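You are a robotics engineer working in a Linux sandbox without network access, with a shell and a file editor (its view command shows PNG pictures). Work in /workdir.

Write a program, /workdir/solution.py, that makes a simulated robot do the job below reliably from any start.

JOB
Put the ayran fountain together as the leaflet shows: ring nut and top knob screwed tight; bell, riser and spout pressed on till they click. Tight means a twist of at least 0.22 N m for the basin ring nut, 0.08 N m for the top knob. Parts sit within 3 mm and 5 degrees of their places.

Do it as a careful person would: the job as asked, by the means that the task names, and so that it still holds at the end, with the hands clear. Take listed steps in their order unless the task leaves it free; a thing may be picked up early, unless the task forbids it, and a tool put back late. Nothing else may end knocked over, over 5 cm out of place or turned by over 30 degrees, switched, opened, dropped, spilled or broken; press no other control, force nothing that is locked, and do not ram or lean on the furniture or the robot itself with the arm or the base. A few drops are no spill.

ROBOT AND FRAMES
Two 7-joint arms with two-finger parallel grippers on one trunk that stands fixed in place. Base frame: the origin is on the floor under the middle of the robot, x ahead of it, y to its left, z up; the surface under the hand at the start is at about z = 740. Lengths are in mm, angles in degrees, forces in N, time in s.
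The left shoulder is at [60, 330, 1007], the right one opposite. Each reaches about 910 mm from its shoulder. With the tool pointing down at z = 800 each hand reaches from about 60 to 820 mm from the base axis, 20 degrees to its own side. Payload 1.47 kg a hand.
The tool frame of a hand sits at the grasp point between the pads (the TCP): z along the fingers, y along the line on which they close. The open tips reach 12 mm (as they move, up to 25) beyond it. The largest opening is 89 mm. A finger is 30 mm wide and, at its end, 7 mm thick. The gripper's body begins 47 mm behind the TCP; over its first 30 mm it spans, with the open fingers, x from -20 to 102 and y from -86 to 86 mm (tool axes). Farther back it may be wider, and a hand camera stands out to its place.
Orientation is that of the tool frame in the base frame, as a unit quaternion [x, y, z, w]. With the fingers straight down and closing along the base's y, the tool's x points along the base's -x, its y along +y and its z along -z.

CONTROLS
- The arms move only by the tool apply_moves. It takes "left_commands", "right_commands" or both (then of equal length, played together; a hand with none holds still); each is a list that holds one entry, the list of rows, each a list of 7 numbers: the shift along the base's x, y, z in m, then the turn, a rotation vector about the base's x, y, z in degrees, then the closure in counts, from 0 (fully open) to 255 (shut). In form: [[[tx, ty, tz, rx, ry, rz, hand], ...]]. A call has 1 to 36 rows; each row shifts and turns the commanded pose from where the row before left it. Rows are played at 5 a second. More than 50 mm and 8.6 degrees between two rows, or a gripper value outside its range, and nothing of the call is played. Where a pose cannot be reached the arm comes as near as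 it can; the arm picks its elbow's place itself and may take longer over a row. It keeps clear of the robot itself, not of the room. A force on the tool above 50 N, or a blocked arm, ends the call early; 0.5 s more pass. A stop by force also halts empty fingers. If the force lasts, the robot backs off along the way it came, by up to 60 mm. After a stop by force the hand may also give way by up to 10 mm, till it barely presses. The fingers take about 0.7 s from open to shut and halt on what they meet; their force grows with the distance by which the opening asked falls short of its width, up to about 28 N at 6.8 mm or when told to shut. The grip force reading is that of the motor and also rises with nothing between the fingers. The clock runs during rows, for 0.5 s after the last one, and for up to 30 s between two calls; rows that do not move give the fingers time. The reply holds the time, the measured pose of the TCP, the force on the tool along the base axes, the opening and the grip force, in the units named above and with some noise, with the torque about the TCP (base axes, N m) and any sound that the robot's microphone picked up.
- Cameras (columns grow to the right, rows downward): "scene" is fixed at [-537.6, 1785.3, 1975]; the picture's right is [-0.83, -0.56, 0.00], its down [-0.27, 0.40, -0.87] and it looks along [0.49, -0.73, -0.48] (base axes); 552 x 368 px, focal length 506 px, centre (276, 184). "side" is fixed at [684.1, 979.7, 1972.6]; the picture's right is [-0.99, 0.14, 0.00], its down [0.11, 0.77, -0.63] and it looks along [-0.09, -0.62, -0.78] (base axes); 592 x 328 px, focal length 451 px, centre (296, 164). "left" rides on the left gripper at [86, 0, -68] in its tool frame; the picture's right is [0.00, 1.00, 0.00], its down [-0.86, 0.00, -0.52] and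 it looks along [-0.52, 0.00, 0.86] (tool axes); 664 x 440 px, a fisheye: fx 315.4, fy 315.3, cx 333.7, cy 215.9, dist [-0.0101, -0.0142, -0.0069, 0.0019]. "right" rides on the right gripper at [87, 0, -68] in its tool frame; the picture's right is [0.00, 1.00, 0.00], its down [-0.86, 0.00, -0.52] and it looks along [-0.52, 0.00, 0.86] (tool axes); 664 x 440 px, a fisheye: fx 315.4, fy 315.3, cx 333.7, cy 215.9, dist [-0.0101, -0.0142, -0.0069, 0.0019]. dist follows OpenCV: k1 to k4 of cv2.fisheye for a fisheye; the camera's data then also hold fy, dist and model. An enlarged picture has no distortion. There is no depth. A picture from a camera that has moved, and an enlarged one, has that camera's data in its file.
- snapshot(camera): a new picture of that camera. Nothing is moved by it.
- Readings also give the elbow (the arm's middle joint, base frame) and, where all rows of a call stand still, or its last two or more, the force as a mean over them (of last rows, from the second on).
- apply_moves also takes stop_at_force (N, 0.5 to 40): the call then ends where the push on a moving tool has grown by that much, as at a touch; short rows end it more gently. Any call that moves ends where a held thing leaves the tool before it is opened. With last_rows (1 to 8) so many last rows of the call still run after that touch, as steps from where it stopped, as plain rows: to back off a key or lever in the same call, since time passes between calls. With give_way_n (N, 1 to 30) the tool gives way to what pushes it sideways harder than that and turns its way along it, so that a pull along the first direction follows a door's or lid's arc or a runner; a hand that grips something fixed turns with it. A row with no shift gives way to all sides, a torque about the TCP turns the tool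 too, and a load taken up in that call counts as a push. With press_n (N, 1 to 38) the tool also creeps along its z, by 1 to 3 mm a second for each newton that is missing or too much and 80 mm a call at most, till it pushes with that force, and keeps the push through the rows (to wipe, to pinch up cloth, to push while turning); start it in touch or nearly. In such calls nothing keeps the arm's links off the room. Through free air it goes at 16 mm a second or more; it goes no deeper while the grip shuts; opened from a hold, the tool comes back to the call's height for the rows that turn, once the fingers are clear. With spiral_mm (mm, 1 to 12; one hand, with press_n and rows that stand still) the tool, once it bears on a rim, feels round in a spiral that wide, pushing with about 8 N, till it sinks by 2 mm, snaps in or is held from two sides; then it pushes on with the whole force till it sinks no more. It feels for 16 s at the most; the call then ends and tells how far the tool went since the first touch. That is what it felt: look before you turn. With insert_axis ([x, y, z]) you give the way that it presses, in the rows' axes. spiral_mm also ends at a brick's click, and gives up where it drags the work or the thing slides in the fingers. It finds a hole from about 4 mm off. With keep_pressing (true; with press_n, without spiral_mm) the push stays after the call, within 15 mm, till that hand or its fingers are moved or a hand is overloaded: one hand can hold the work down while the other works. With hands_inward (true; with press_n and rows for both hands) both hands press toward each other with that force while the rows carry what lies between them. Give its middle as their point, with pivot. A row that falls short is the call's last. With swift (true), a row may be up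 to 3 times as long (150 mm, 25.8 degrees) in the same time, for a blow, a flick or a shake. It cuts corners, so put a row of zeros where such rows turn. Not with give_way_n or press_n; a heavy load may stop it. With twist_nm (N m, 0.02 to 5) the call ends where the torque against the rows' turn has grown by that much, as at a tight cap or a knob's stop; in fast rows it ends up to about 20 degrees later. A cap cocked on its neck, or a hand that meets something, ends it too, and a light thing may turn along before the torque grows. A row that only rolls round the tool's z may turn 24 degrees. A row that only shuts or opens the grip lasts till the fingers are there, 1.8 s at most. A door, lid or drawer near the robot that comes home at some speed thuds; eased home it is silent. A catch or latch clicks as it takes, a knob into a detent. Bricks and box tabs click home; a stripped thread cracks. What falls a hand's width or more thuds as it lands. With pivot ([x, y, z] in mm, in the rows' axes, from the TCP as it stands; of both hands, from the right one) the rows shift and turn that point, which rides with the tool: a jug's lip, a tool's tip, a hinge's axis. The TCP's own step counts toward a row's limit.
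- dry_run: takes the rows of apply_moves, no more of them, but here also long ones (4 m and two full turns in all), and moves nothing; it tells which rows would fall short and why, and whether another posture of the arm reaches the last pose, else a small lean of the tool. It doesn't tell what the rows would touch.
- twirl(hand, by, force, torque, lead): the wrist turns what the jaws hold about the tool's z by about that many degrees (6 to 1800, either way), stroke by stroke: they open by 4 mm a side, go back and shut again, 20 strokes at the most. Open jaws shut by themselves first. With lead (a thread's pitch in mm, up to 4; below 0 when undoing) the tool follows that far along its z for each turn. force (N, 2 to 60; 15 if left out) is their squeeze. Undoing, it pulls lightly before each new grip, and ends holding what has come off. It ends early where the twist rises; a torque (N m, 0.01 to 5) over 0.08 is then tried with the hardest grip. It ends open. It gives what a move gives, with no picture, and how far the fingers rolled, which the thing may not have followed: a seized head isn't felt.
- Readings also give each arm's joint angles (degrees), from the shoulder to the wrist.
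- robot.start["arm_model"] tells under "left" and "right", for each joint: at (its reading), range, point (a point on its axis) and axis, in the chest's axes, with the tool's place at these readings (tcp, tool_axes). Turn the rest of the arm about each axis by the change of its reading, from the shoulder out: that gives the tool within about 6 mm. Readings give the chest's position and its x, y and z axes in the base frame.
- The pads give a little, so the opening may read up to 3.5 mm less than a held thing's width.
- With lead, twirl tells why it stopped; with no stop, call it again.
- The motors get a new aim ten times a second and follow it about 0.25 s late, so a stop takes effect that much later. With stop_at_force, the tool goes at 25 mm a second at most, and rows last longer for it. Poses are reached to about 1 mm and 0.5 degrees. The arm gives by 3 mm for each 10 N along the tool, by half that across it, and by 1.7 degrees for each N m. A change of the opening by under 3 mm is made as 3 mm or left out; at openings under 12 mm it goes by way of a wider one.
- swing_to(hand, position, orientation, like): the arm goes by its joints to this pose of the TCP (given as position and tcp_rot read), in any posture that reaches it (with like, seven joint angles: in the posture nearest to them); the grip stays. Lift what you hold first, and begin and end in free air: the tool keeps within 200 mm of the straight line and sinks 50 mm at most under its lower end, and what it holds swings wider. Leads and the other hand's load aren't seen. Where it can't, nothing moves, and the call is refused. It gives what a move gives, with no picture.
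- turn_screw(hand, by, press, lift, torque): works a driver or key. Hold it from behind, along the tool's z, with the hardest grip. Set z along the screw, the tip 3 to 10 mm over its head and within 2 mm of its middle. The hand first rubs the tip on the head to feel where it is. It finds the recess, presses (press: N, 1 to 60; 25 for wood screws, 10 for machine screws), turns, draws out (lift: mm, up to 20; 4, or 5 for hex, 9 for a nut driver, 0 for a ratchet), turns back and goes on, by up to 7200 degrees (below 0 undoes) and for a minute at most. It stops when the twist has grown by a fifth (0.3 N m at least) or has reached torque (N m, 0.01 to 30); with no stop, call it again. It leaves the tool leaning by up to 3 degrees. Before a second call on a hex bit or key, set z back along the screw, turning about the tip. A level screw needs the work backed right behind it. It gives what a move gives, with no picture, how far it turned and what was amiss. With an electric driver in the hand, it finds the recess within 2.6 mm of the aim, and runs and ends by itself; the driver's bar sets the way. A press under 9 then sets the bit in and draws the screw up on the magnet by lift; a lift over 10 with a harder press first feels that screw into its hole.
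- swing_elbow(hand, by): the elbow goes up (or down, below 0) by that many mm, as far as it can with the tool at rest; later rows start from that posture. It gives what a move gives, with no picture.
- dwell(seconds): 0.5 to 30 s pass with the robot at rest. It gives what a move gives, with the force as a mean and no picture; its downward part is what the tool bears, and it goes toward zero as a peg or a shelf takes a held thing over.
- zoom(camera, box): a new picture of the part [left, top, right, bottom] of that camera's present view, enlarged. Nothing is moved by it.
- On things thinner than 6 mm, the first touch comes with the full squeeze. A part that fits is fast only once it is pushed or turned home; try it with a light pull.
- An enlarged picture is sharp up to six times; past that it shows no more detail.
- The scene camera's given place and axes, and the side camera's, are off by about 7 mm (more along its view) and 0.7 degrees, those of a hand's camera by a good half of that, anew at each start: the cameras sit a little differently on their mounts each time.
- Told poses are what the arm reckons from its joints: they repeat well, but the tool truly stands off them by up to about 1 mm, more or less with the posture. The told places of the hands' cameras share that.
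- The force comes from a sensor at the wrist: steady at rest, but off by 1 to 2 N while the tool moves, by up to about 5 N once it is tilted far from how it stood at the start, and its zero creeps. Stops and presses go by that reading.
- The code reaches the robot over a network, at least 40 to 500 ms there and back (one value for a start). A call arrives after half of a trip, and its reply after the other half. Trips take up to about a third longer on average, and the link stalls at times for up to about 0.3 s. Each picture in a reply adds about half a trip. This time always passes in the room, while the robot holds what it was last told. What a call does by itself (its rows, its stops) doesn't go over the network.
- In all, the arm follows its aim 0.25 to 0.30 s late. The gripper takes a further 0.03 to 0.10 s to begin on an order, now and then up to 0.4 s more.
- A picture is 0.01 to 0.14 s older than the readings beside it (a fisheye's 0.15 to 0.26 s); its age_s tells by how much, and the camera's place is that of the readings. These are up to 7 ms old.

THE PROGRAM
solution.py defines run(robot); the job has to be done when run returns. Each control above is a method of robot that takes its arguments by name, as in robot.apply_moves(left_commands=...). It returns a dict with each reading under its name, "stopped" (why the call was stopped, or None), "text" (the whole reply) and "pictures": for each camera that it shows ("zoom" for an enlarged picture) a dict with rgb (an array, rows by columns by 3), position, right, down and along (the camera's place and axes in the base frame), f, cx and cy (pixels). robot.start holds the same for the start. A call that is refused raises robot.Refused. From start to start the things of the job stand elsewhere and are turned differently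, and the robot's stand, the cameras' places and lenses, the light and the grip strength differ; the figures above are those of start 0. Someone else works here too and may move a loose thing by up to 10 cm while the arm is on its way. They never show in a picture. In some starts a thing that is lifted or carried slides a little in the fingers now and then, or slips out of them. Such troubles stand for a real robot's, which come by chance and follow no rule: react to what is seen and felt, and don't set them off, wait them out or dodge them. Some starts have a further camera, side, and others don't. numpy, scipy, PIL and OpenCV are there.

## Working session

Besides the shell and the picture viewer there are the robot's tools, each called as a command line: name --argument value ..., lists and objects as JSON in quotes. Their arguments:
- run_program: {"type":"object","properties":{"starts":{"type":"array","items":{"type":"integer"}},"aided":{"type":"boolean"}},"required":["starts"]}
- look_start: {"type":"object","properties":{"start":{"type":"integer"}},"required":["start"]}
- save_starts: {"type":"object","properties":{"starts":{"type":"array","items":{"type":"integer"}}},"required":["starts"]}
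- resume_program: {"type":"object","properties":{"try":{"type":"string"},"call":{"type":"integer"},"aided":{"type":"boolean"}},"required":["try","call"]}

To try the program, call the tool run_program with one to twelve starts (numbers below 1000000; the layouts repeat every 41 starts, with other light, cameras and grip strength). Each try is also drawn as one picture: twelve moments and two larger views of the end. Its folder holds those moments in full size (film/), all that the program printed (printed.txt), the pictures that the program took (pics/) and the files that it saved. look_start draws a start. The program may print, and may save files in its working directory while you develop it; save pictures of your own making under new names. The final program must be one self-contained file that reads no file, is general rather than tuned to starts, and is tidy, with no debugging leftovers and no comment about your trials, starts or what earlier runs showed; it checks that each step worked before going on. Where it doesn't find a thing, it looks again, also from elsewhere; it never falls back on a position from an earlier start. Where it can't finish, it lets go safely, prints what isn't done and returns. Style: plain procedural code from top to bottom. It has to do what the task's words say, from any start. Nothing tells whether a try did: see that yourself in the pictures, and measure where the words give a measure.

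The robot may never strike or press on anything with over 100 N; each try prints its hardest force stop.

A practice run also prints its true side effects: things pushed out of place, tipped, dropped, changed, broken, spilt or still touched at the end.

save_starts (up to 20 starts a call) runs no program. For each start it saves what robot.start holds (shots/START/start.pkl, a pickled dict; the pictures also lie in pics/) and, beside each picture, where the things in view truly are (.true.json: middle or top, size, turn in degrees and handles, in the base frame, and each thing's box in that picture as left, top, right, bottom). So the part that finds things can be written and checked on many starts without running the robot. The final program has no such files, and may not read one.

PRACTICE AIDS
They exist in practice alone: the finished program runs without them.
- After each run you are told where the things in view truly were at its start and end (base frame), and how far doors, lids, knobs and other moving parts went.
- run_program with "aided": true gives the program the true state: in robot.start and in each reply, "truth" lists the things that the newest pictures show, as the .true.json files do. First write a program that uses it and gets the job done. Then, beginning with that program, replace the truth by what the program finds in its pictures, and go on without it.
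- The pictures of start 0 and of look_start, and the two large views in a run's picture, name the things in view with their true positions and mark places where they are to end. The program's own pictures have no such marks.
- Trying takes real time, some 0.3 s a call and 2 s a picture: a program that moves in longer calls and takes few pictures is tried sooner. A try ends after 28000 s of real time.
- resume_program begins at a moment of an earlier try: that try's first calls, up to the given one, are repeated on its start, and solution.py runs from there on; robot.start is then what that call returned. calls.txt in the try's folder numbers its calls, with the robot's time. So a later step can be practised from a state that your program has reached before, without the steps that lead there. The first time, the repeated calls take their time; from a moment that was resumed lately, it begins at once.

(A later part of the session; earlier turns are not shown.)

```bash
cd /workdir; cat src/60_plan.py src/70_handle.py
```

```text
# ------------------------------------------------------------------ planning
def cloud(name):
    """Points all over a thing's surface, in its own frame."""
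    if name in job.clouds:
        return job.clouds[name]
    if name == "leaflet":
        sheet = [y * Y + w * UP_THE_SHEET for y in np.linspace(-210, 210, 43) for w in np.linspace(0, 300, 31)]
        prop = [(x, y, z) for y in (-210, 210) for x in range(10, 191, 10) for z in range(0, min(265, 2 * x), 10)]
        points = [sheet, prop]
    else:
        corners = np.array(THINGS[name]["profile"], float)
        gap = np.clip(corners[:, 0].max() / 12, 3, 7)
        points = []
        for a, b in zip(corners, np.roll(corners, -1, 0)):
            for r, z in np.linspace(a, b, int(np.linalg.norm(b - a) / gap) + 1, endpoint=False):
                around = np.linspace(0, 2 * np.pi, 4 * int(1.5 * r / gap + 1), endpoint=False)
                points.append(np.c_[r * np.cos(around), r * np.sin(around), z + 0 * around])
        for a, b, radius in rods_of(name):
            for centre in np.linspace(a, b, int(np.linalg.norm(b - a) / gap) + 2):
                points.append(centre + radius * np.vstack([np.eye(3), -np.eye(3)]) if radius else [centre])
    job.clouds[name] = np.vstack(points)
    return job.clouds[name]


def size(name):
    """The radius of the ball that holds the thing."""
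    return np.linalg.norm(cloud(name) - Z * height(name) / 2, axis=1).max()


def surroundings(things, without=()):
    return np.vstack([(0, 0, 0)] + [carry(frame, cloud(name)) for name, frame in things.items() if name not in without])


def seat(name, base):
    return shifted(base, Z * THINGS[name]["seat"])


def gap_to_boxes(frame, boxes, points):
    """The least distance, up to 30 mm, from the points to boxes that are given in the frame."""
    local = carry(inverse(frame), points)
    local = local[((local > boxes[:, 0].min(0) - 30) & (local < boxes[:, 1].max(0) + 30)).all(1)][:, None]
    outside = np.maximum(np.maximum(boxes[:, 0] - local, local - boxes[:, 1]), 0)
    return np.sqrt((outside ** 2).sum(2).min(initial=900))


def lowest(frame, boxes):
    return frame[2, 3] + (boxes * frame[2, :3]).min(1).sum(1).min()


def room(hand, frame, opening, points, sweep=0.0):
    """The gap between the points and the arm, which comes to this pose along the tool's z."""
    boxes = hand_boxes(opening)
    boxes[:, 0, 2] -= sweep
    wrist, _, forearm, _ = posture(hand, frame[:3, 3], frame[:3, 2])
    arm = min(np.linalg.norm(points - wrist + back * forearm, axis=1).min() for back in (0, 90)) - 70
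    return min(gap_to_boxes(frame, boxes, points), arm)


def backed(frame, distance):
    return frame @ pose(-distance * Z)


def reach_to(name):
    """The height on a part down to which the tips go when they take it from its top."""
    return max(THINGS[name]["grip"][1], THINGS[name].get("share", 0)) + 2.2


def pinches(name, frame, leaning):
    """Tool poses that take the thing, each with the length of its axis that the pads then cover."""
    thickness, low, high = THINGS[name]["grip"]
    end = tip(thickness)
    if name == "basin":
        rim = aimed((89.5, 0, 25), (-0.38, 0, -0.925), Y)
        return [(backed(frame @ turn(Z, yaw) @ rim @ turn(Z, flip), end), 20)
                for yaw in range(0, 360, 10) for flip in (0, 180)]
    pitches = (0, -10, 10, -20, 20, -30, 30, -40, 40) if leaning else (0,)
    if lies(frame):
        yaws, floor = heading(frame[:3, 2]) + np.array([0, 180]), TABLE + 2.5
        rolls, slides = ((0, -10, 10, -18, 18, -26, 26), range(-24, 25, 4)) if leaning else ((0,), (0,))
        low, high = (low, high) if leaning else (THINGS[name]["share"] - 30, THINGS[name]["share"])
    else:
        yaws, floor = heading(frame[:3, 1]) + np.arange(0, 360, 180 if name == "spout" else 15), frame[2, 3] + reach_to(name)
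        rolls, slides = (0,), (0, -5, 5, -10, 10) if leaning else (0,)
    stretch = carry(frame, np.outer(np.linspace(low, high, 24), Z))
    fingers = hand_boxes(thickness + 10)
    fingers[:, 1, 2] += end - tip(thickness + 10)
    results = []
    for yaw, roll, pitch in product(yaws, rolls, pitches):
        tilted = pose(stretch.mean(0)) @ turn(Z, yaw) @ turn(X, roll) @ turn(Y, 180 + pitch)
        for slide in slides:
            grip = tilted @ pose(slide * X)
            grip = backed(grip, (lowest(grip, fingers[[0, 1, 4, 5]]) - floor) / grip[2, 2])
            local = carry(inverse(grip), stretch)
            covered = (high - low) * np.mean((np.abs(local[:, 0]) < 14) & (local[:, 2] < end - 0.8))
            if covered >= 4.5:
                results.append((grip, covered - 0.1 * abs(slide)))
    return results


def best_grip(hand, name, frame, others, leaning, near=None):
    """The easiest way for the hand to take the thing from among the other points, as (cost, pose, opening)."""
    options = pinches(name, frame, leaning)
    grips = np.array([grip for grip, _ in options])
    strains = np.maximum(strain(hand, grips), strain(hand, shifted(grips, 60 * Z)))
    costs = (angle(grips[:, :3, 2], -Z) + 25 * strains ** 2 + 0.03 * np.abs(roll_of(hand, grips))
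             - 3 * np.minimum([covered for _, covered in options], 10))
    if near is not None:
        costs += 0.3 * angle(grips[:, :3, 0], near[:3, 0])
    thickness = THINGS[name]["grip"][0]
    own = carry(frame, cloud(name))
    others = others[np.linalg.norm(others - frame[:3, 3], axis=1) < 600]
    best = (np.inf, None, None)
    for k in np.argsort(costs):
        if costs[k] >= best[0]:
            break
        if strains[k] >= 1 or name != "basin" and gap_to_boxes(grips[k], hand_boxes(thickness + 4), own) < 0.8:
            continue
        for spare, cost in ((20, 0), (14, 1), (9, 6)):
            boxes = hand_boxes(thickness + spare)
            gap = min(room(hand, grips[k], thickness + spare, others, 70),
                      room(hand, shifted(grips[k], 50 * Z), thickness, others))
            if gap >= 3 and lowest(grips[k], boxes) > TABLE + 1 and gap_to_boxes(grips[k], boxes, own) > 0.8:
                cost += costs[k] + 3 * max(0, 12 - gap)
                best = min(best, (cost, grips[k], thickness + spare), key=lambda option: option[0])
    return best


def taker(frame):
    return HELPER if lies(frame) else BUILDER


def at_turn_of(name):
    """All that will be in the way when it is this part's turn, or till then."""
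    things = {**job.at, **{earlier: seat(earlier, job.site) for earlier in ["base"] + ORDER[:ORDER.index(name)]}}
    track = [carry(frame, cloud("base")) for frame in np.linspace(job.at["base"], job.site, 4)]
    return np.vstack([surroundings(things, [name]), *track[:3 * (apart(job.at["base"], job.site) > 10)]])


def is_handy(name, frame):
    """Whether a part that rests like this can be taken for mounting when its turn comes."""
    others = at_turn_of(name)
    free = cKDTree(others).query(carry(frame, cloud(name)))[0].min() > 3
    return free and best_grip(taker(frame), name, frame, others, False)[1] is not None


def free_spot(hand):
    """Where the hand should set down its load."""
    name, rest, opening = job.held[hand].name, job.held[hand].rest, job.held[hand].opening
    points = np.vstack([surroundings(job.at), at_turn_of(name), *job.blocked])
    spots = np.array(list(product(*(np.arange(low, high, 20) for low, high in job.zone.T))))
    centre = middle(name, rest) * (1, 1, 0)
    margin = cKDTree(points[:, :2]).query(spots)[0] - np.linalg.norm((carry(rest, cloud(name)) - centre)[:, :2], axis=1).max()
    spots, margin = spots[margin > 12], margin[margin > 12]
    frames = np.array([pose((*spot, 0)) @ turn(Z, yaw) @ pose(-centre) @ rest
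                       for spot in spots for yaw in range(0, 360, 30)])
    grips = frames @ inverse(job.held[hand].hold)
    strains = np.maximum(strain(hand, grips), strain(hand, shifted(grips, 50 * Z)))
    for next_hand in (taker(rest), hand):
        distance = np.linalg.norm(spots - job.shoulder[next_hand][:2], axis=1)
        costs = 40 * strains ** 2 + 0.03 * np.abs(roll_of(hand, grips)) + np.repeat(
            0.06 * np.linalg.norm(spots - centre[:2], axis=1) + 0.6 * np.maximum(0, 60 - margin)
            + 0.4 * np.maximum(0, np.abs(distance - 480) - 130), 12)
        for k in np.argsort(costs + 1e3 * (strains >= 0.9))[:150]:
            if strains[k] < 0.9 and room(hand, grips[k], opening, points, 70) > 8 and (
                    is_handy(name, frames[k]) if next_hand == taker(rest)
                    else best_grip(hand, name, frames[k], points, False)[1] is not None):
                return frames[k]
    return rest


def choose_site():
    """Where to build: on the spot if the builder reaches it, or else where the base is most easily slid."""
    base = job.at["base"]
    stretch = base[:2, 3] - job.shoulder[BUILDER][:2]
    if np.linalg.norm(stretch) < 650 or "basin" in job.built:
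        return base
    shifts = grid(X, Y, 300, 15)
    shifts = shifts[np.abs(np.linalg.norm(stretch + shifts[:, :2], axis=1) - 520) < 100]
    tracks = base[:2, 3] + shifts[:, None, :2] * np.linspace(0.1, 1, 10)[:, None]
    costs = 0.1 * np.linalg.norm(shifts, axis=1)
    for name in set(job.at) - set(job.built):
        gaps = cKDTree(carry(job.at[name], cloud(name))[:, :2]).query(tracks)[0]
        costs += (gaps.min(1) < 92) * {"stand": 1000, "leaflet": 1000, "basin": 40}.get(name, 8)
        costs += (gaps[:, -1] < 115) * 8
    return shifted(base, shifts[costs.argmin()])


def raised(hand, frame, level):
    """The pose lifted to the level, and drawn toward the shoulder as far as the arm needs."""
    frame = shifted(frame, Z * max(0, level - frame[2, 3]))
    while posture(hand, frame[:3, 3], frame[:3, 2])[1] > 638:
        frame = shifted(frame, 5 * unit((job.shoulder[hand] - frame[:3, 3]) * (1, 1, 0)))
    return frame


def route(hand, goal):
    """Poses that bring the hand and its load to the goal, well over all that lies about."""
    points = surroundings(job.at)
    tree, start, opening = cKDTree(points), tool(hand), width(hand)
    load = carry(job.held[hand].hold, cloud(job.held[hand].name)) if hand in job.held else np.zeros((1, 3))
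    load = load[::len(load) // 400 + 1]
    far = np.linalg.norm(goal[:2, 3] - start[:2, 3]) > 40
    best = (-np.inf, None)
    for level in TABLE + np.array([0, 120, 160, 200, 250, 300, 360]):
        frames, roll = [start], present_roll(hand)
        for stop in (raised(hand, start, level), raised(hand, goal, level), goal):
            if not np.allclose(stop, frames[-1], atol=0.01):
                frames += glide(hand, frames[-1], stop, roll)
                roll = roll_of(hand, stop)
        gaps = [min(room(hand, frame, opening, points),
                    tree.query(carry(frame, load), distance_upper_bound=30)[0].min()) for frame in frames]
        across = [frame for frame in frames
                  if min(np.linalg.norm(frame[:2, 3] - end[:2, 3]) for end in (start, goal)) > 15]
        over = min([min(lowest(frame, hand_boxes(opening)), carry(frame, load)[:, 2].min()) for frame in across],
                   default=np.inf) - TABLE
        worth = min(20, min(gaps) + 20 - min(20, gaps[0], gaps[-1])) - max(0, 72 - over) * far
        if worth > best[0] + 1:
            best = (worth, frames[1:], min(gaps))
        if worth > 19:
            break
    if best[2] < 1 < min(gaps[0], gaps[-1]):
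        raise Trouble("no clear way for the %s arm" % hand)
    return best[1]


# ------------------------------------------------------------------ handling
def other(hand):
    return HELPER if hand == BUILDER else BUILDER


def load_pose(hand):
    return tool(hand) @ job.held[hand].hold


def grips_something(hand):
    """Whether something keeps the fingers from the opening that was asked of them."""
    return width(hand) > OPEN - 0.349 * job.closure[hand] + 1.2 and job.reading[hand + "_finger_force"] > 1.5


def check_load(hand):
    if hand in job.held and not grips_something(hand):
        raise Trouble("the %s slipped out of the fingers" % job.held.pop(hand).name)


def travel(hand, goal):
    reply = play(hand, rows_through(hand, route(hand, goal)), 2)
    check_load(hand)
    if reply["stopped"] or apart(tool(hand), goal) > 8:
        raise Trouble("the %s arm did not get there (%s)" % (hand, reply["stopped"]))


def park(hand):
    goal = rolled(hand, np.array([300, 390 * SIDE[hand], 1080.0]), -Z, 0)
    if apart(tool(hand), goal) > 20:
        travel(hand, goal)


def all_but(name):
    return [(thing, frame) for thing, frame in job.at.items() if thing not in (name, "leaflet")]


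def turned_guesses(name, frame, turns):
    """The pose turned about the vertical through the thing's middle, where that makes a difference."""
    centre = pose(middle(name, frame))
    turns = turns if lies(frame) or "rods" in THINGS[name] else [0]
    return [centre @ turn(Z, degrees) @ inverse(centre) @ frame for degrees in turns]


def look_closely(hand, name):
    """Measure a thing that should be about where it was last seen."""
    frame = job.at[name]
    view = picture_of(hand, carry(frame, cloud(name)), 14, all_but(name))
    guesses = turned_guesses(name, frame, range(-15, 16, 5))
    score, found = locate(view, model_of(name), guesses, np.eye(3), 14, (3, 3, 0.7, 0, 0, 6))
    if score < FAIR:
        raise Trouble("the %s is not where it was" % name)
    job.at[name] = shifted(found, Z * (frame[2, 3] - found[2, 3]))


def look_in_hand(hand):
    """Measure how the part sits between the pads; tells whether it could be seen there."""
    name, hold = job.held[hand].name, job.held[hand].hold
    model, spread = model_of(name), (3, 1.5, 0.5, 1.5, 3, 4)
    if name == "gasket":
        hold = aimed(hold[:3, 3], hold[:3, 2], X)
        model = dict(model, squash=(1, width(hand) / THINGS[name]["grip"][0], 1))
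    if name == "basin":
        spread = (3, 3, 3, 3, 3, 3)
    frame, axes = tool(hand) @ hold, tool(hand)[:3, :3]
    view = picture_of(hand, carry(frame, cloud(name)[np.hypot(*cloud(name).T[:2]) < 75]), 10)
    pads = tool(hand) @ pose(Z * (tip(width(hand)) - 8))
    guesses = [pads @ turn(X if name == "basin" else Y, degrees) @ inverse(pads) @ frame
               for degrees in (0, -2, 2, -5, 5, -10, 10, -17, 17)]
    kept = locate(view, model, [frame], view["axes"], 0, (0.7, 0.7, 0.5, 2, 2, 2), 0.35)
    slid = locate(view, model, guesses, axes[:, [0, 2, 1]], 8, spread, 0.7)
    score, found = slid if slid[0] > kept[0] + 0.06 or name == "basin" else kept
    if score >= FAIR:
        job.held[hand].hold = inverse(tool(hand)) @ found
    return score >= FAIR


def squeeze(hand, name):
    """Shut the fingers on the part, gently on the rubber gasket, and tell whether they hold it properly."""
    thickness = THINGS[name]["grip"][0]
    set_opening(hand, thickness - (3.6 if name == "gasket" else 9))
    play(hand, [], 3)
    return grips_something(hand) and -4.5 < width(hand) - thickness < 2.5


def take_up(hand, name, frame, rest, opening):
    """Note that the hand holds the part, which can be set down as in the pose rest; the pads have centred it."""
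    hold = inverse(tool(hand)) @ frame
    hold = hold if name == "basin" else shifted(hold, -Y * middle(name, hold)[1])
    job.held[hand] = SimpleNamespace(name=name, hold=hold, rest=rest, opening=opening)


def pick(hand, name, leaning):
    park(other(hand))
    grip = None
    for _ in range(4):
        _, wanted, opening = best_grip(hand, name, job.at[name], surroundings(job.at, [name]), leaning, grip)
        if wanted is None:
            raise Trouble("no room to take the %s" % name)
        set_opening(hand, opening)
        if grip is not None and apart(wanted, grip) < 6 > angle(wanted[:3, 0], grip[:3, 0]):
            break
        grip = wanted
        travel(hand, raised(hand, backed(grip, 60), 0))
        look_closely(hand, name)
    depth = 45 if name == "basin" else 28
    line(hand, backed(wanted, depth), rest=2)
    settle(hand, backed(wanted, depth), 0.9)
    reply = line(hand, wanted, step=5, stop_at_force=6)
    reached = not reply["stopped"] or apart(tool(hand), wanted) < 2.5
    if not (reached and squeeze(hand, name)):
        set_opening(hand, opening)
        line(hand, backed(wanted, 60))
        raise Trouble("the fingers missed the %s" % name)
    frame = job.at.pop(name)
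    take_up(hand, name, frame, frame, opening)


def lift(hand, rise):
    line(hand, shifted(tool(hand), Z * rise), step=10)
    check_load(hand)


def let_go(hand, frame):
    """Leave the part at this pose and draw the hand back."""
    load = job.held.pop(hand)
    job.at[load.name] = frame
    set_opening(hand, load.opening)
    line(hand, backed(tool(hand), 65), step=12, rest=2)


def set_down(hand):
    """Put the hand's load on a free spot of the table."""
    load, spot = job.held[hand], free_spot(hand)
    travel(hand, shifted(spot, 40 * Z) @ inverse(load.hold))
    seen = look_in_hand(hand)
    goal = spot @ inverse(load.hold)
    line(hand, shifted(goal, 30 * Z), step=10, rest=0)
    line(hand, shifted(goal, -2 * Z), step=3, stop_at_force=7 if load.name == "basin" else 3)
    if seen and tool(hand)[2, 3] > goal[2, 3] + 6:
        job.blocked.append(spot[:3, 3])
        lift(hand, 50)
        raise Trouble("something lies where the %s was to go" % load.name)
    let_go(hand, spot)


def easier_hand(name):
    frame, others = job.at[name], surroundings(job.at, [name])
    return min((BUILDER, HELPER),
               key=lambda hand: best_grip(hand, name, frame, others, True)[0] + 20 * (hand != taker(frame)))


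def relocate(name):
    """Bring a part that is too far off or hemmed in to where it can be taken for mounting."""
    hand = easier_hand(name)
    pick(hand, name, True)
    lift(hand, 45)
    set_down(hand)


def slide_base():
    """Draw the base to the site by its post."""
    hand = easier_hand("base")
    pick(hand, "base", True)
    shift = (job.site - load_pose(hand))[:3, 3] * (1, 1, 0)
    line(hand, shifted(tool(hand), shift), step=6, rest=3)
    let_go(hand, pose((*load_pose(hand)[:2, 3], TABLE), job.site[:3, :3]))
    look_closely(hand, "base")
    if apart(job.at["base"], job.site) > 20:
        raise Trouble("the base did not slide all the way")
    job.site = job.at["base"]


def end_on(name, frame):
    """The builder's pose for taking the part from its top, the camera facing ahead."""
    across = frame[:3, 1] * np.sign(frame[0, 1]) if name == "spout" else X
    return aimed(carry(frame, Z * (reach_to(name) + tip(THINGS[name]["grip"][0]))), -frame[:3, 2], across)


def meeting_pose(name):
    """Where the helper holds the part out: low down, clear of everything and not over the basin."""
    hold, points = job.held[HELPER].hold, surroundings(job.at)
    options = []
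    for spot in product((340, 400, 460, 520), range(-180, 181, 60), (850, 900, 960, 1020)):
        giving = aimed(spot, (0, 1, -1), np.sign(hold[0, 2]) * (Y + Z))
        taking = end_on(name, giving @ hold)
        limits = max(strain(hand, backed(frame, back))
                     for hand, frame in ((HELPER, giving), (BUILDER, taking)) for back in (0, 80))
        gap = min(room(HELPER, giving, 50, points, 70), room(BUILDER, taking, 50, points, 90))
        over_basin = np.linalg.norm(spot[:2] - job.at["base"][:2, 3]) < 150
        options.append((-100 * limits ** 2 - 10 * max(0, 25 - gap) - 0.2 * spot[2] - 40 * over_basin, giving))
    return best_of(options)[1]


def hand_over(name):
    """Pass the part from the helper, which holds it from the side, to the builder."""
    opening = THINGS[name]["grip"][0] + 16
    travel(HELPER, meeting_pose(name))
    if not look_in_hand(HELPER):
        raise Trouble("the %s does not sit in the fingers as it should" % name)
    frame = load_pose(HELPER)
    set_opening(BUILDER, opening)
    travel(BUILDER, backed(end_on(name, frame), height(name) - reach_to(name) + 35))
    check_load(HELPER)
    view = picture_of(BUILDER, carry(frame, cloud(name)), 10)
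    score, frame = locate(view, model_of(name), [frame], view["axes"], 7, (2, 2, 1, 1.5, 1.5, 1.5), 0.7)
    if score < FAIR:
        raise Trouble("the %s is not where the helper should hold it" % name)
    goal = end_on(name, frame)
    line(BUILDER, backed(goal, height(name) - reach_to(name) + 8), rest=2)
    line(BUILDER, backed(goal, 6), step=5, rest=2, stop_at_force=5)
    settle(BUILDER, backed(goal, 6), 0.7)
    line(BUILDER, goal, step=3, rest=2, stop_at_force=4)
    if apart(tool(BUILDER), goal) > 3 or not squeeze(BUILDER, name):
        set_opening(BUILDER, opening)
        line(BUILDER, backed(goal, 90))
        raise Trouble("the builder missed the %s" % name)
    del job.held[HELPER]
    take_up(BUILDER, name, frame, pose((*frame[:2, 3], TABLE)), opening)
    set_opening(HELPER, THINGS[name]["grip"][0] + 11)
    line(HELPER, backed(tool(HELPER), 70), step=12)
    check_load(BUILDER)
    park(HELPER)


def make_handy(name):
    for _ in range(2):
        if not is_handy(name, job.at[name]):
            relocate(name)


def fetch(name):
    """Get the part into the builder's fingers, along the tool's axis."""
    make_handy(name)
    if lies(job.at[name]):
        pick(HELPER, name, False)
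        lift(HELPER, 45)
        hand_over(name)
        if name != "knob":
            return
        # Two hands leave each other too little of the knob, so it is stood up and taken anew.
        set_down(BUILDER)
    pick(BUILDER, name, False)
    lift(BUILDER, 45)
```

```bash
cd /workdir; cat src/75_survey.py src/80_build.py; cat tools/dev.py; cat tools/b.sh tools/ev.sh tools/lg.sh tools/ov.sh
```

```text
# ------------------------------------------------------------ finding things
def coloured(view, colour):
    """The pixels that may belong to a thing of this colour; grey things only show by their edges."""
    balanced = view["smooth"] / np.median(view["smooth"], axis=(0, 1))
    hue, saturation, value = cv2.split(cv2.cvtColor(balanced.astype(np.float32), cv2.COLOR_RGB2HSV))
    if colour in HUES:
        return (np.abs((hue - HUES[colour] + 180) % 360 - 180) < 8 + 15 * (colour == "green")) & (saturation > 0.2)
    pale = cv2.dilate(saturation, np.ones((7, 7))) < 0.25
    return pale & (value < 0.5 if colour == "black" else np.abs(edge_field(view, 1)) > 0.6)


def likely_spots(view, name, level, known):
    """Spots at this level where the picture shows most of the thing's colour, the known things aside."""
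    mask = coloured(view, THINGS[name]["colour"]).astype(np.uint8)
    for thing, frame in known.items():
        hull = cv2.convexHull(np.clip(project(view, carry(frame, cloud(thing))), -9e3, 9e3).astype(np.int32))
        cv2.fillConvexPoly(mask, hull, 0)
        cv2.polylines(mask, [hull], True, 0, 7)
    spots = np.stack(np.meshgrid(np.arange(220, 980, 2.0), np.arange(-720, 720, 2.0), level), -1)[:, :, 0]
    middles = spots + Z * min(height(name) / 2, 20)
    pixels = project(view, middles).astype(np.float32)
    found = cv2.remap(mask, pixels[..., 0], pixels[..., 1], cv2.INTER_NEAREST) > 0
    found[found] = ~hidden(view, middles[found])
    share = cv2.GaussianBlur(found.astype(np.float32), (0, 0), min(size(name), 60) / 4)
    peaks = (share > 0.06) & (share == cv2.dilate(share, np.ones((21, 21))))
    return spots[peaks][np.argsort(-share[peaks])][:6]


def scan(view, name, spot, reach, cell):
    """The best fit of the thing near the spot, whichever way it may rest; what is hidden counts against it."""
    thing, step = THINGS[name], 180 * cell / max(size(name), 25)
    yaws = np.arange(0, 360 / thing["fold"], step) if "fold" in thing else [0]
    yaws = np.arange(-24, 24, step) if name == "leaflet" else yaws
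    guesses = [resting(name, spot, yaw, False) for yaw in yaws]
    if "lying" in thing:
        guesses += [resting(name, spot, yaw, True) for yaw in np.arange(0, 360, step)]
    return locate(dict(view, hands=[]), model_of(name), guesses, np.eye(3), reach, (3, 3, 0.3, 0, 0, 6), cell)


def find(hand, wide, name, level, known):
    """Look for the thing in a wide picture, then in an enlarged one; returns (score, pose)."""
    if name == "leaflet":
        fits = [scan(wide, name, np.array([850, y, level]), 120, 4) for y in range(-300, 301, 150)]
    else:
        fits = [scan(wide, name, spot, 10 + 0.4 * size(name), 2) for spot in likely_spots(wide, name, level, known)]
    score, frame = best_of(fits)
    if score < 0.15:
        return 0.0, None
    points = carry(frame, cloud(name))
    close = picture_of(hand, points[points[:, 2] < level + 130], 15)
    return scan(close, name, np.r_[middle(name, frame)[:2], level], 10, 1.5 if name == "leaflet" else 1)


def move_camera(hand, position, outward):
    """Bring the hand's camera here, looking down and by this slope toward the hand's own side."""
    park(other(hand))
    camera = aimed(position, (0, outward * SIDE[hand], -1), -SIDE[hand] * X)
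    travel(hand, raised(hand, camera @ inverse(job.camera[hand]), 0))


def move_fountain(position):
    shift = np.r_[position[:2] - job.at["base"][:2, 3], 0]
    for name in job.built:
        job.at[name] = shifted(job.at[name], shift)


def survey():
    """Find the fountain and all that lies about, from more places if something is missing."""
    anchor = "basin" if "basin" in job.built else "base"
    found = {name: (0.0, None) for name in SEARCH_ORDER if name == anchor or name not in job.built}
    for count, (hand, x, y) in enumerate(LOOKOUTS):
        if min(score for score, _ in found.values()) > (SURE if count < 4 else FAIR):
            break
        move_camera(hand, (x, y, 1160), 0.27)
        corners = [(x + dx, y + SIDE[hand] * dy, TABLE) for dx, dy in ((-350, 0), (380, 0), (0, -270), (0, 330))]
        wide = picture_of(hand, corners, 0)
        for name in found:
            known = {thing: frame for thing, (score, frame) in found.items() if score > SURE}
            if name not in known:
                level = TABLE + THINGS[name]["seat"] if name == anchor else TABLE
                found[name] = best_of([found[name], find(hand, wide, name, level, known)])
    if found[anchor][0] <= FAIR:
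        raise Trouble("the %s is nowhere to be seen" % anchor)
    fountain = {name: job.at.get(name, pose(TABLE * Z)) for name in job.built}
    job.at = {name: frame for name, (score, frame) in found.items() if score > FAIR} | fountain
    move_fountain(found[anchor][1][:3, 3])
    if job.zone is None:
        places = np.array([frame[:2, 3] for frame in job.at.values()])
        job.zone = np.array([places.min(0) - 40, places.max(0) + 40])


def look_for_label():
    """Look at the base from both sides and note its turn: the pale label on its wall faces its -y."""
    centre, yaws = job.at["base"][:3, 3], np.arange(0, 360, 2)
    outward = np.array([turn(Z, yaw)[:3, 0] for yaw in yaws])
    evidence = np.zeros(len(yaws))
    for hand in (HELPER, BUILDER):
        move_camera(hand, centre + (0, 280 * SIDE[hand], 330), -0.6)
        view = picture_of(hand, [centre], 160, all_but("base"))
        blue = coloured(view, "blue")
        for wall in (centre + 86 * outward + z * Z for z in (14, 24, 34)):
            pixels = project(view, wall)
            seen = in_picture(view, pixels) & (angle(outward, unit(view["eye"] - wall)) < 82) & ~hidden(view, wall)
            column, row = pixels[seen].round().astype(int).T
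            evidence[seen] += np.where(blue[row, column], -1, 1)
    fit = sum(np.roll(evidence, k) * (1 - abs(k) / 30) for k in range(-30, 31))
    job.at["base"] = pose(centre) @ turn(Z, yaws[fit.argmax()] + 90)


# ------------------------------------------------------------------ building
def look_at_host(name):
    """Measure the part that takes the held one, and with it where the fountain stands."""
    host = THINGS[name]["host"]
    near_top = np.linalg.norm(cloud(host) - Z * height(host), axis=1) < (200 if name in ("gasket", "basin") else 50)
    view = picture_of(BUILDER, carry(job.at[host], cloud(host)[near_top]), 10,
                      [(name, load_pose(BUILDER))] + all_but(host))
    score, found = locate(view, model_of(host), [job.at[host]], np.eye(3), 7, (2, 2, 0.5, 0, 0, 2), 0.7)
    if score < FAIR:
        raise Trouble("the %s is not where it was" % host)
    move_fountain(found[:3, 3])


def look_at_shaft():
    """Measure how the square shaft is turned, and with it the base."""
    base = job.at["base"]
    park(HELPER)
    travel(BUILDER, rolled(BUILDER, base[:3, 3] + 150 * Z, -Z, 0))
    view = picture_of(BUILDER, carry(base, [82 * Z, 96 * Z]), 12)
    guesses = [base @ turn(Z, yaw) for yaw in range(-45, 45, 5)]
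    score, found = locate(view, dict(model_of("shaft"), profile=[]), guesses, np.eye(3), 3, (1, 1, 0.3, 0, 0, 3), 0.3)
    if score < FAIR:
        raise Trouble("the shaft cannot be made out")
    job.at["base"] = pose(base[:3, 3], found[:3, :3])


def seating_turn(name):
    """The turn about the fountain's axis at which the arm can best set the part in its place."""
    hold, points = job.held[BUILDER].hold, surroundings(job.at, job.built)
    options = []
    for yaw in range(90 * (name == "spout"), 360, 360 // THINGS[name].get("fold", 24)):
        low = seat(name, job.at["base"]) @ turn(Z, yaw) @ inverse(hold)
        high = shifted(low, Z * (THINGS[name]["entry"] + 30))
        cost = (25 * max(strain(BUILDER, low), strain(BUILDER, high)) ** 2 + 0.03 * abs(roll_of(BUILDER, low))
                + 3 * max(0, 20 - room(BUILDER, low, width(BUILDER), points)))
        options.append((-cost, turn(Z, yaw)))
    return best_of(options)[1]


def line_up(name):
    """Bring the held part over its place till it nearly meets the fountain; returns that place."""
    spin, entry = seating_turn(name), THINGS[name]["entry"]
    aside = {"basin": 140, "dish": 50}.get(name, 25)
    hover = shifted(seat(name, job.at["base"]) @ spin, Z * (entry + 38)) @ inverse(job.held[BUILDER].hold)
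    travel(BUILDER, raised(BUILDER, shifted(hover, -aside * hover[:3, 0]), 0))
    if not look_in_hand(BUILDER):
        raise Trouble("the %s does not sit in the fingers as it should" % name)
    look_at_host(name)
    place = seat(name, job.at["base"]) @ spin
    goal = place @ inverse(job.held[BUILDER].hold)
    line(BUILDER, shifted(goal, Z * (entry + 25)), step=12)
    line(BUILDER, shifted(goal, Z * (entry + 4)), step=5, rest=2, stop_at_force=5)
    settle(BUILDER, shifted(goal, Z * (entry + 4)))
    check_load(BUILDER)
    return place


def above(place):
    """How far the held part is above its place."""
    return load_pose(BUILDER)[2, 3] - place[2, 3]


def lower(name, place):
    """Lower the held part till it bears on something; tells whether it went on as far as it should."""
    depth = above(place) + 2
    count = int(depth / 3) + 1
    play(BUILDER, [[0, 0, -depth / count / 1000, 0, 0, 0]] * count, 2, stop_at_force=9 if name == "basin" else 6)
    return above(place) < THINGS[name].get("thread", (2,))[0] + 2


def set_on(name):
    """Set the held part on the fountain, feeling for the way in if looking again does not help."""
    for attempt in range(4):
        place = line_up(name)
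        if lower(name, place):
            return place
        if attempt:
            play(BUILDER, [], 4, press_n=8, spiral_mm=3, insert_axis=[0, 0, -1])
            if lower(name, place):
                return place
        lift(BUILDER, THINGS[name]["entry"] + 20 - above(place))
    raise Trouble("the %s does not go on" % name)


def press_home():
    for force in (18, 24, 30, 36):
        if "snap" in play(BUILDER, [], 8, press_n=force, give_way_n=1.5, insert_axis=[0, 0, -1])["text"]:
            return True
    return False


def screw_tight(name):
    for _ in range(6):
        reply = call("twirl", hand=BUILDER, by=1800, force=20, torque=THINGS[name]["thread"][1], lead=1)
        if "torque asked for" in reply["text"]:
            return True
    return False


def check_seat(name, place):
    """Look at the part that was just let go; it has to sit level and all the way down."""
    view = picture_of(BUILDER, carry(place, cloud(name)), 10, all_but(name))
    guesses = [shifted(place, z * Z) for z in np.arange(-1, THINGS[name]["entry"] + 5)]
    score, found = locate(view, model_of(name), guesses, np.eye(3), 0, (0.3, 0.3, 2, 1.5, 1.5, 3), 0.25)
    if score < FAIR or apart(found, place) > 2.8 or angle(found[:3, 2], Z) > 4.5:
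        raise Trouble("the %s does not sit in its place" % name)


def mount(name):
    if name not in job.at:
        raise Trouble("the %s is nowhere to be seen" % name)
    if name == "impeller":
        look_at_shaft()
    fetch(name)
    place = set_on(name)
    fast = press_home() if "clicks" in THINGS[name] else screw_tight(name) if "thread" in THINGS[name] else True
    let_go(BUILDER, place)
    check_seat(name, place)
    if not fast:
        raise Trouble("the %s is not fast" % name)
    job.built.append(name)


def lay_out():
    """Bring the base and the parts to where the builder can work with them."""
    job.site = choose_site()
    for name in ORDER:
        if name in job.at and name not in job.built:
            make_handy(name)
    if apart(job.site, job.at["base"]) > 1:
        slide_base()
    if "basin" not in job.built:
        look_for_label()


def free_hands():
    """Put down whatever is held and take both hands, open, out of the way."""
    for hand in (BUILDER, HELPER):
        if hand in job.held:
            set_down(hand)
        park(hand)
        set_opening(hand, OPEN)


def run(robot):
    begin(robot)
    for hand in (BUILDER, HELPER):
        calibrate(hand)
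    for _ in range(10):
        try:
            free_hands()
            survey()
            lay_out()
            for name in ORDER[len(job.built) - 1:]:
                mount(name)
            break
        except (Trouble, robot.Refused) as trouble:
            print("Trouble:", trouble)
    free_hands()
    print("Mounted:", ", ".join(job.built[1:]))


# ---- dev harness
import pickle, os, sys, time
NAMES={"base":"fountain base","gasket":"basin gasket","basin":"copper basin","ring nut":"basin ring nut","impeller":"pump impeller","bell":"pump bell","riser":"riser tube","dish":"foam dish","spout":"twin spout","knob":"top knob","stand":"tube stand","leaflet":"leaflet"}
DEV=SimpleNamespace(n=0,truth={},pic=0,log=None,verbose=True,keep=False)
def log(*a):
    if DEV.log is None: DEV.log=open('log.txt','w')
    print(*a,file=DEV.log,flush=True)
def eat(r):
    tr=r.get('truth')
    if isinstance(tr,dict): tr=tr.get('things',tr)
    for t in tr or []: DEV.truth[t['name']]=t
_call=call
def call(control,**a):
    r=_call(control,**a); DEV.n+=1; eat(r)
    if control not in('zoom','snapshot'):
        h=a.get('hand') or ('left' if 'left_commands' in a else 'right')
        opts={k:v for k,v in a.items() if not k.endswith('commands') and k!='hand'}
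        extra=[l for l in r['text'].split('\n') if not l.startswith(('left_','right_','chest','time','left joints allow','right joints allow')) and l.strip()]
        if h+'_position' in r:
            log(DEV.n,'t%.0f'%r['time'],control[:5],h[0],opts or '',len(a[h+'_commands'][0]) if control=='apply_moves' else '',r[h+'_position'],'F',r[h+'_wrist_force'],'T',r[h+'_ft_torque'],'w',r[h+'_gripper_width'],'g',r[h+'_finger_force'],'J',[round(x) for x in r[h+'_joint angles']],'E',[round(x) for x in r[h+'_elbow']],'|',' / '.join(extra).replace('the force on the tool changed by as much as was asked','TOUCH').replace("; the commanded pose now lies on the row's line, as far along as the tool got",'').replace('; the commanded pose is now the measured one',''))
        else: log(DEV.n,control,r['text'])
    return r
def overlay(view,model,frame,tag):
    im=view['rgb'].copy()
    try:
        p,_=outline(view,model,frame)
        for u,v in project(view,p): cv2.circle(im,(int(u*16),int(v*16)),20,(0,255,255),-1,cv2.LINE_AA,4)
    except Exception as e: log('overlay',e)
    cv2.putText(im,tag,(5,650),0,.7,(255,0,255),2)
    cv2.imwrite('o_%03d_%d.jpg'%(DEV.n,DEV.pic),im[...,::-1]); DEV.pic+=1
_locate=locate
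def locate(view,model,guesses,*a,**k):
    s,f=_locate(view,model,guesses,*a,**k)
    name=[n for n,m in job.models.items() if m['solid'] is model['solid']]; who=sys._getframe(1).f_code.co_name
    if DEV.verbose and f is not None and (who!='scan' or sys._getframe(2).f_code.co_name=='find' and a[-1]<2):
        g=guesses[0] if who=='look_in_hand' else guesses[len(guesses)//2]
        ax=tool(sys._getframe(1).f_locals['hand'])[:3,:3] if who=='look_in_hand' else np.eye(3)
        log(DEV.n,'FIT',who,name,'%.2f'%s,'at',f[:3,3].round(1),'moved',((f[:3,3]-g[:3,3])@ax).round(1),(turn_between(g,f)@ax).round(1))
        pickle.dump(dict(view={k:v for k,v in view.items() if k not in('smooth','fields','rgb')},png=cv2.imencode('.png',view['rgb'])[1],name=name,who=who,found=f,guess=g,score=s),open('v_%03d_%d.pkl'%(DEV.n,DEV.pic),'wb')) if DEV.keep else 0
        overlay(view,model,f,'%d %s %s %.2f'%(DEV.n,who,name,s))
    return s,f
def checkpoint(tag):
    log('== checkpoint',tag,'call',DEV.n)
    pickle.dump(({k:v for k,v in job.__dict__.items() if k!='robot'},DEV.n,DEV.truth),open('cp_%s.pkl'%tag.replace(' ','_'),'wb'))
def restore(robot,path):
    import glob; path=glob.glob('/workdir/runs/'+path)[0]
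    d,DEV.n,DEV.truth=pickle.load(open(path,'rb')); job.__dict__.update(d); job.robot=robot; job.models={}; job.clouds={}
    log('restored',path,DEV.n,job.reading['time'],robot.start.get('time'))
def seed_truth(robot,riser_heading):
    eat(robot.start)
    for n,tn in NAMES.items():
        if tn not in DEV.truth: continue
        t=DEV.truth[tn]; c=np.array(t['centre'],float)
        if n=='leaflet':
            F=pose([*c[:2],TABLE])@turn(Z,t['yaw']+90); job.at[n]=F@pose(-94*X); continue
        yaw={'spout':t['yaw']-90,'riser':riser_heading}.get(n,t['yaw'])
        job.at[n]=resting(n,np.r_[c[:2],TABLE],yaw,t['tilt']>45)
def true_of(n):
    eat(job.robot.snapshot(camera='scene')); DEV.n+=1
    t=DEV.truth[NAMES[n]]; log('TRUE',n,t['centre'],'yaw',t['yaw'],'tilt',t['tilt'],t['foot_top_z'])
def compare():
    for n,F in job.at.items():
        t=DEV.truth.get(NAMES[n])
        if t and n!='leaflet':
            log('CMP',n,'err',(middle(n,F)-t['centre']).round(1),'lies' if lies(F) else '','yaw %.0f'%heading(F[:3,2] if lies(F) else F[:3,0]),'true',t['yaw'])
        else: log('CMP',n,F[:3,3].round(0),'yaw %.1f'%heading(F[:3,0]), t and (t['centre'],t['yaw']))
def _wrap(fname):
    f=globals()[fname]
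    def g(*a,**k):
        log('>>',fname,*[x for x in a if isinstance(x,(str,bool))],'call',DEV.n)
        if fname in('mount','survey','lay_out'): checkpoint(fname+'_'+''.join(x for x in a if isinstance(x,str))+'_%d'%DEV.n)
        try: r=f(*a,**k)
        except Exception as e:
            if not getattr(e,'seen',0): e.seen=1; log('!!',fname,type(e).__name__,e)
            raise
        if fname=='survey': compare()
        if fname=='lay_out': log('SITE',job.site[:3,3].round(0),'yaw %.0f'%heading(job.at['base'][:3,0]))
        if fname=='look_at_shaft': log('SHAFT yaw %.1f'%heading(job.at['base'][:3,0]))
        if fname=='lower': log('ABOVE %.1f'%above(a[1]))
        return r
    globals()[fname]=g
for _n in 'survey lay_out mount relocate slide_base hand_over set_down pick free_hands look_at_shaft look_for_label lower set_on check_seat'.split(): _wrap(_n)
DEV.keep=True
#!/bin/bash
# build solution.py from the modules; with + the dev harness and stdin are appended
cd /workdir; cat src/[1-9]*.py > solution.py
if [ "$1" = "+" ]; then cat tools/dev.py - >> solution.py; fi
python3 -c "import ast;ast.parse(open('/workdir/solution.py').read())"
#!/bin/bash
# events of a run
d=${1:-$(ls -d /workdir/runs/* | tail -1)}
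grep -E "^(>> (mount|relocate|slide|survey)|!!|SITE|SHAFT|ABOVE)" $d/log.txt | sed 's/ call / @/; s/>> //' | tr '\n' ';' | tr -s ' '; echo; cat $d/printed.txt | tail -${2:-8}
#!/bin/bash
# show the log of the newest (or given) run from a call number on
d=${2:-$(ls -d /workdir/runs/* | tail -1)}
awk -v n=${1:-0} '($1+0>=n){on=1} on' $d/log.txt | sed -e "s/'stop_at_force'/saf/; s/, /,/g; s/  */ /g" | cut -c1-${3:-330}
#!/bin/bash
# montage of the newest run's overlays from a call number on
d=${4:-$(ls -d /workdir/runs/* | tail -1)}
python3 /workdir/tools/mont.py /tmp/m.png ${2:-4} ${3:-390} $(ls $d/o_* | awk -F'/o_' -v n=${1:-0} '($2+0>=n)')
```

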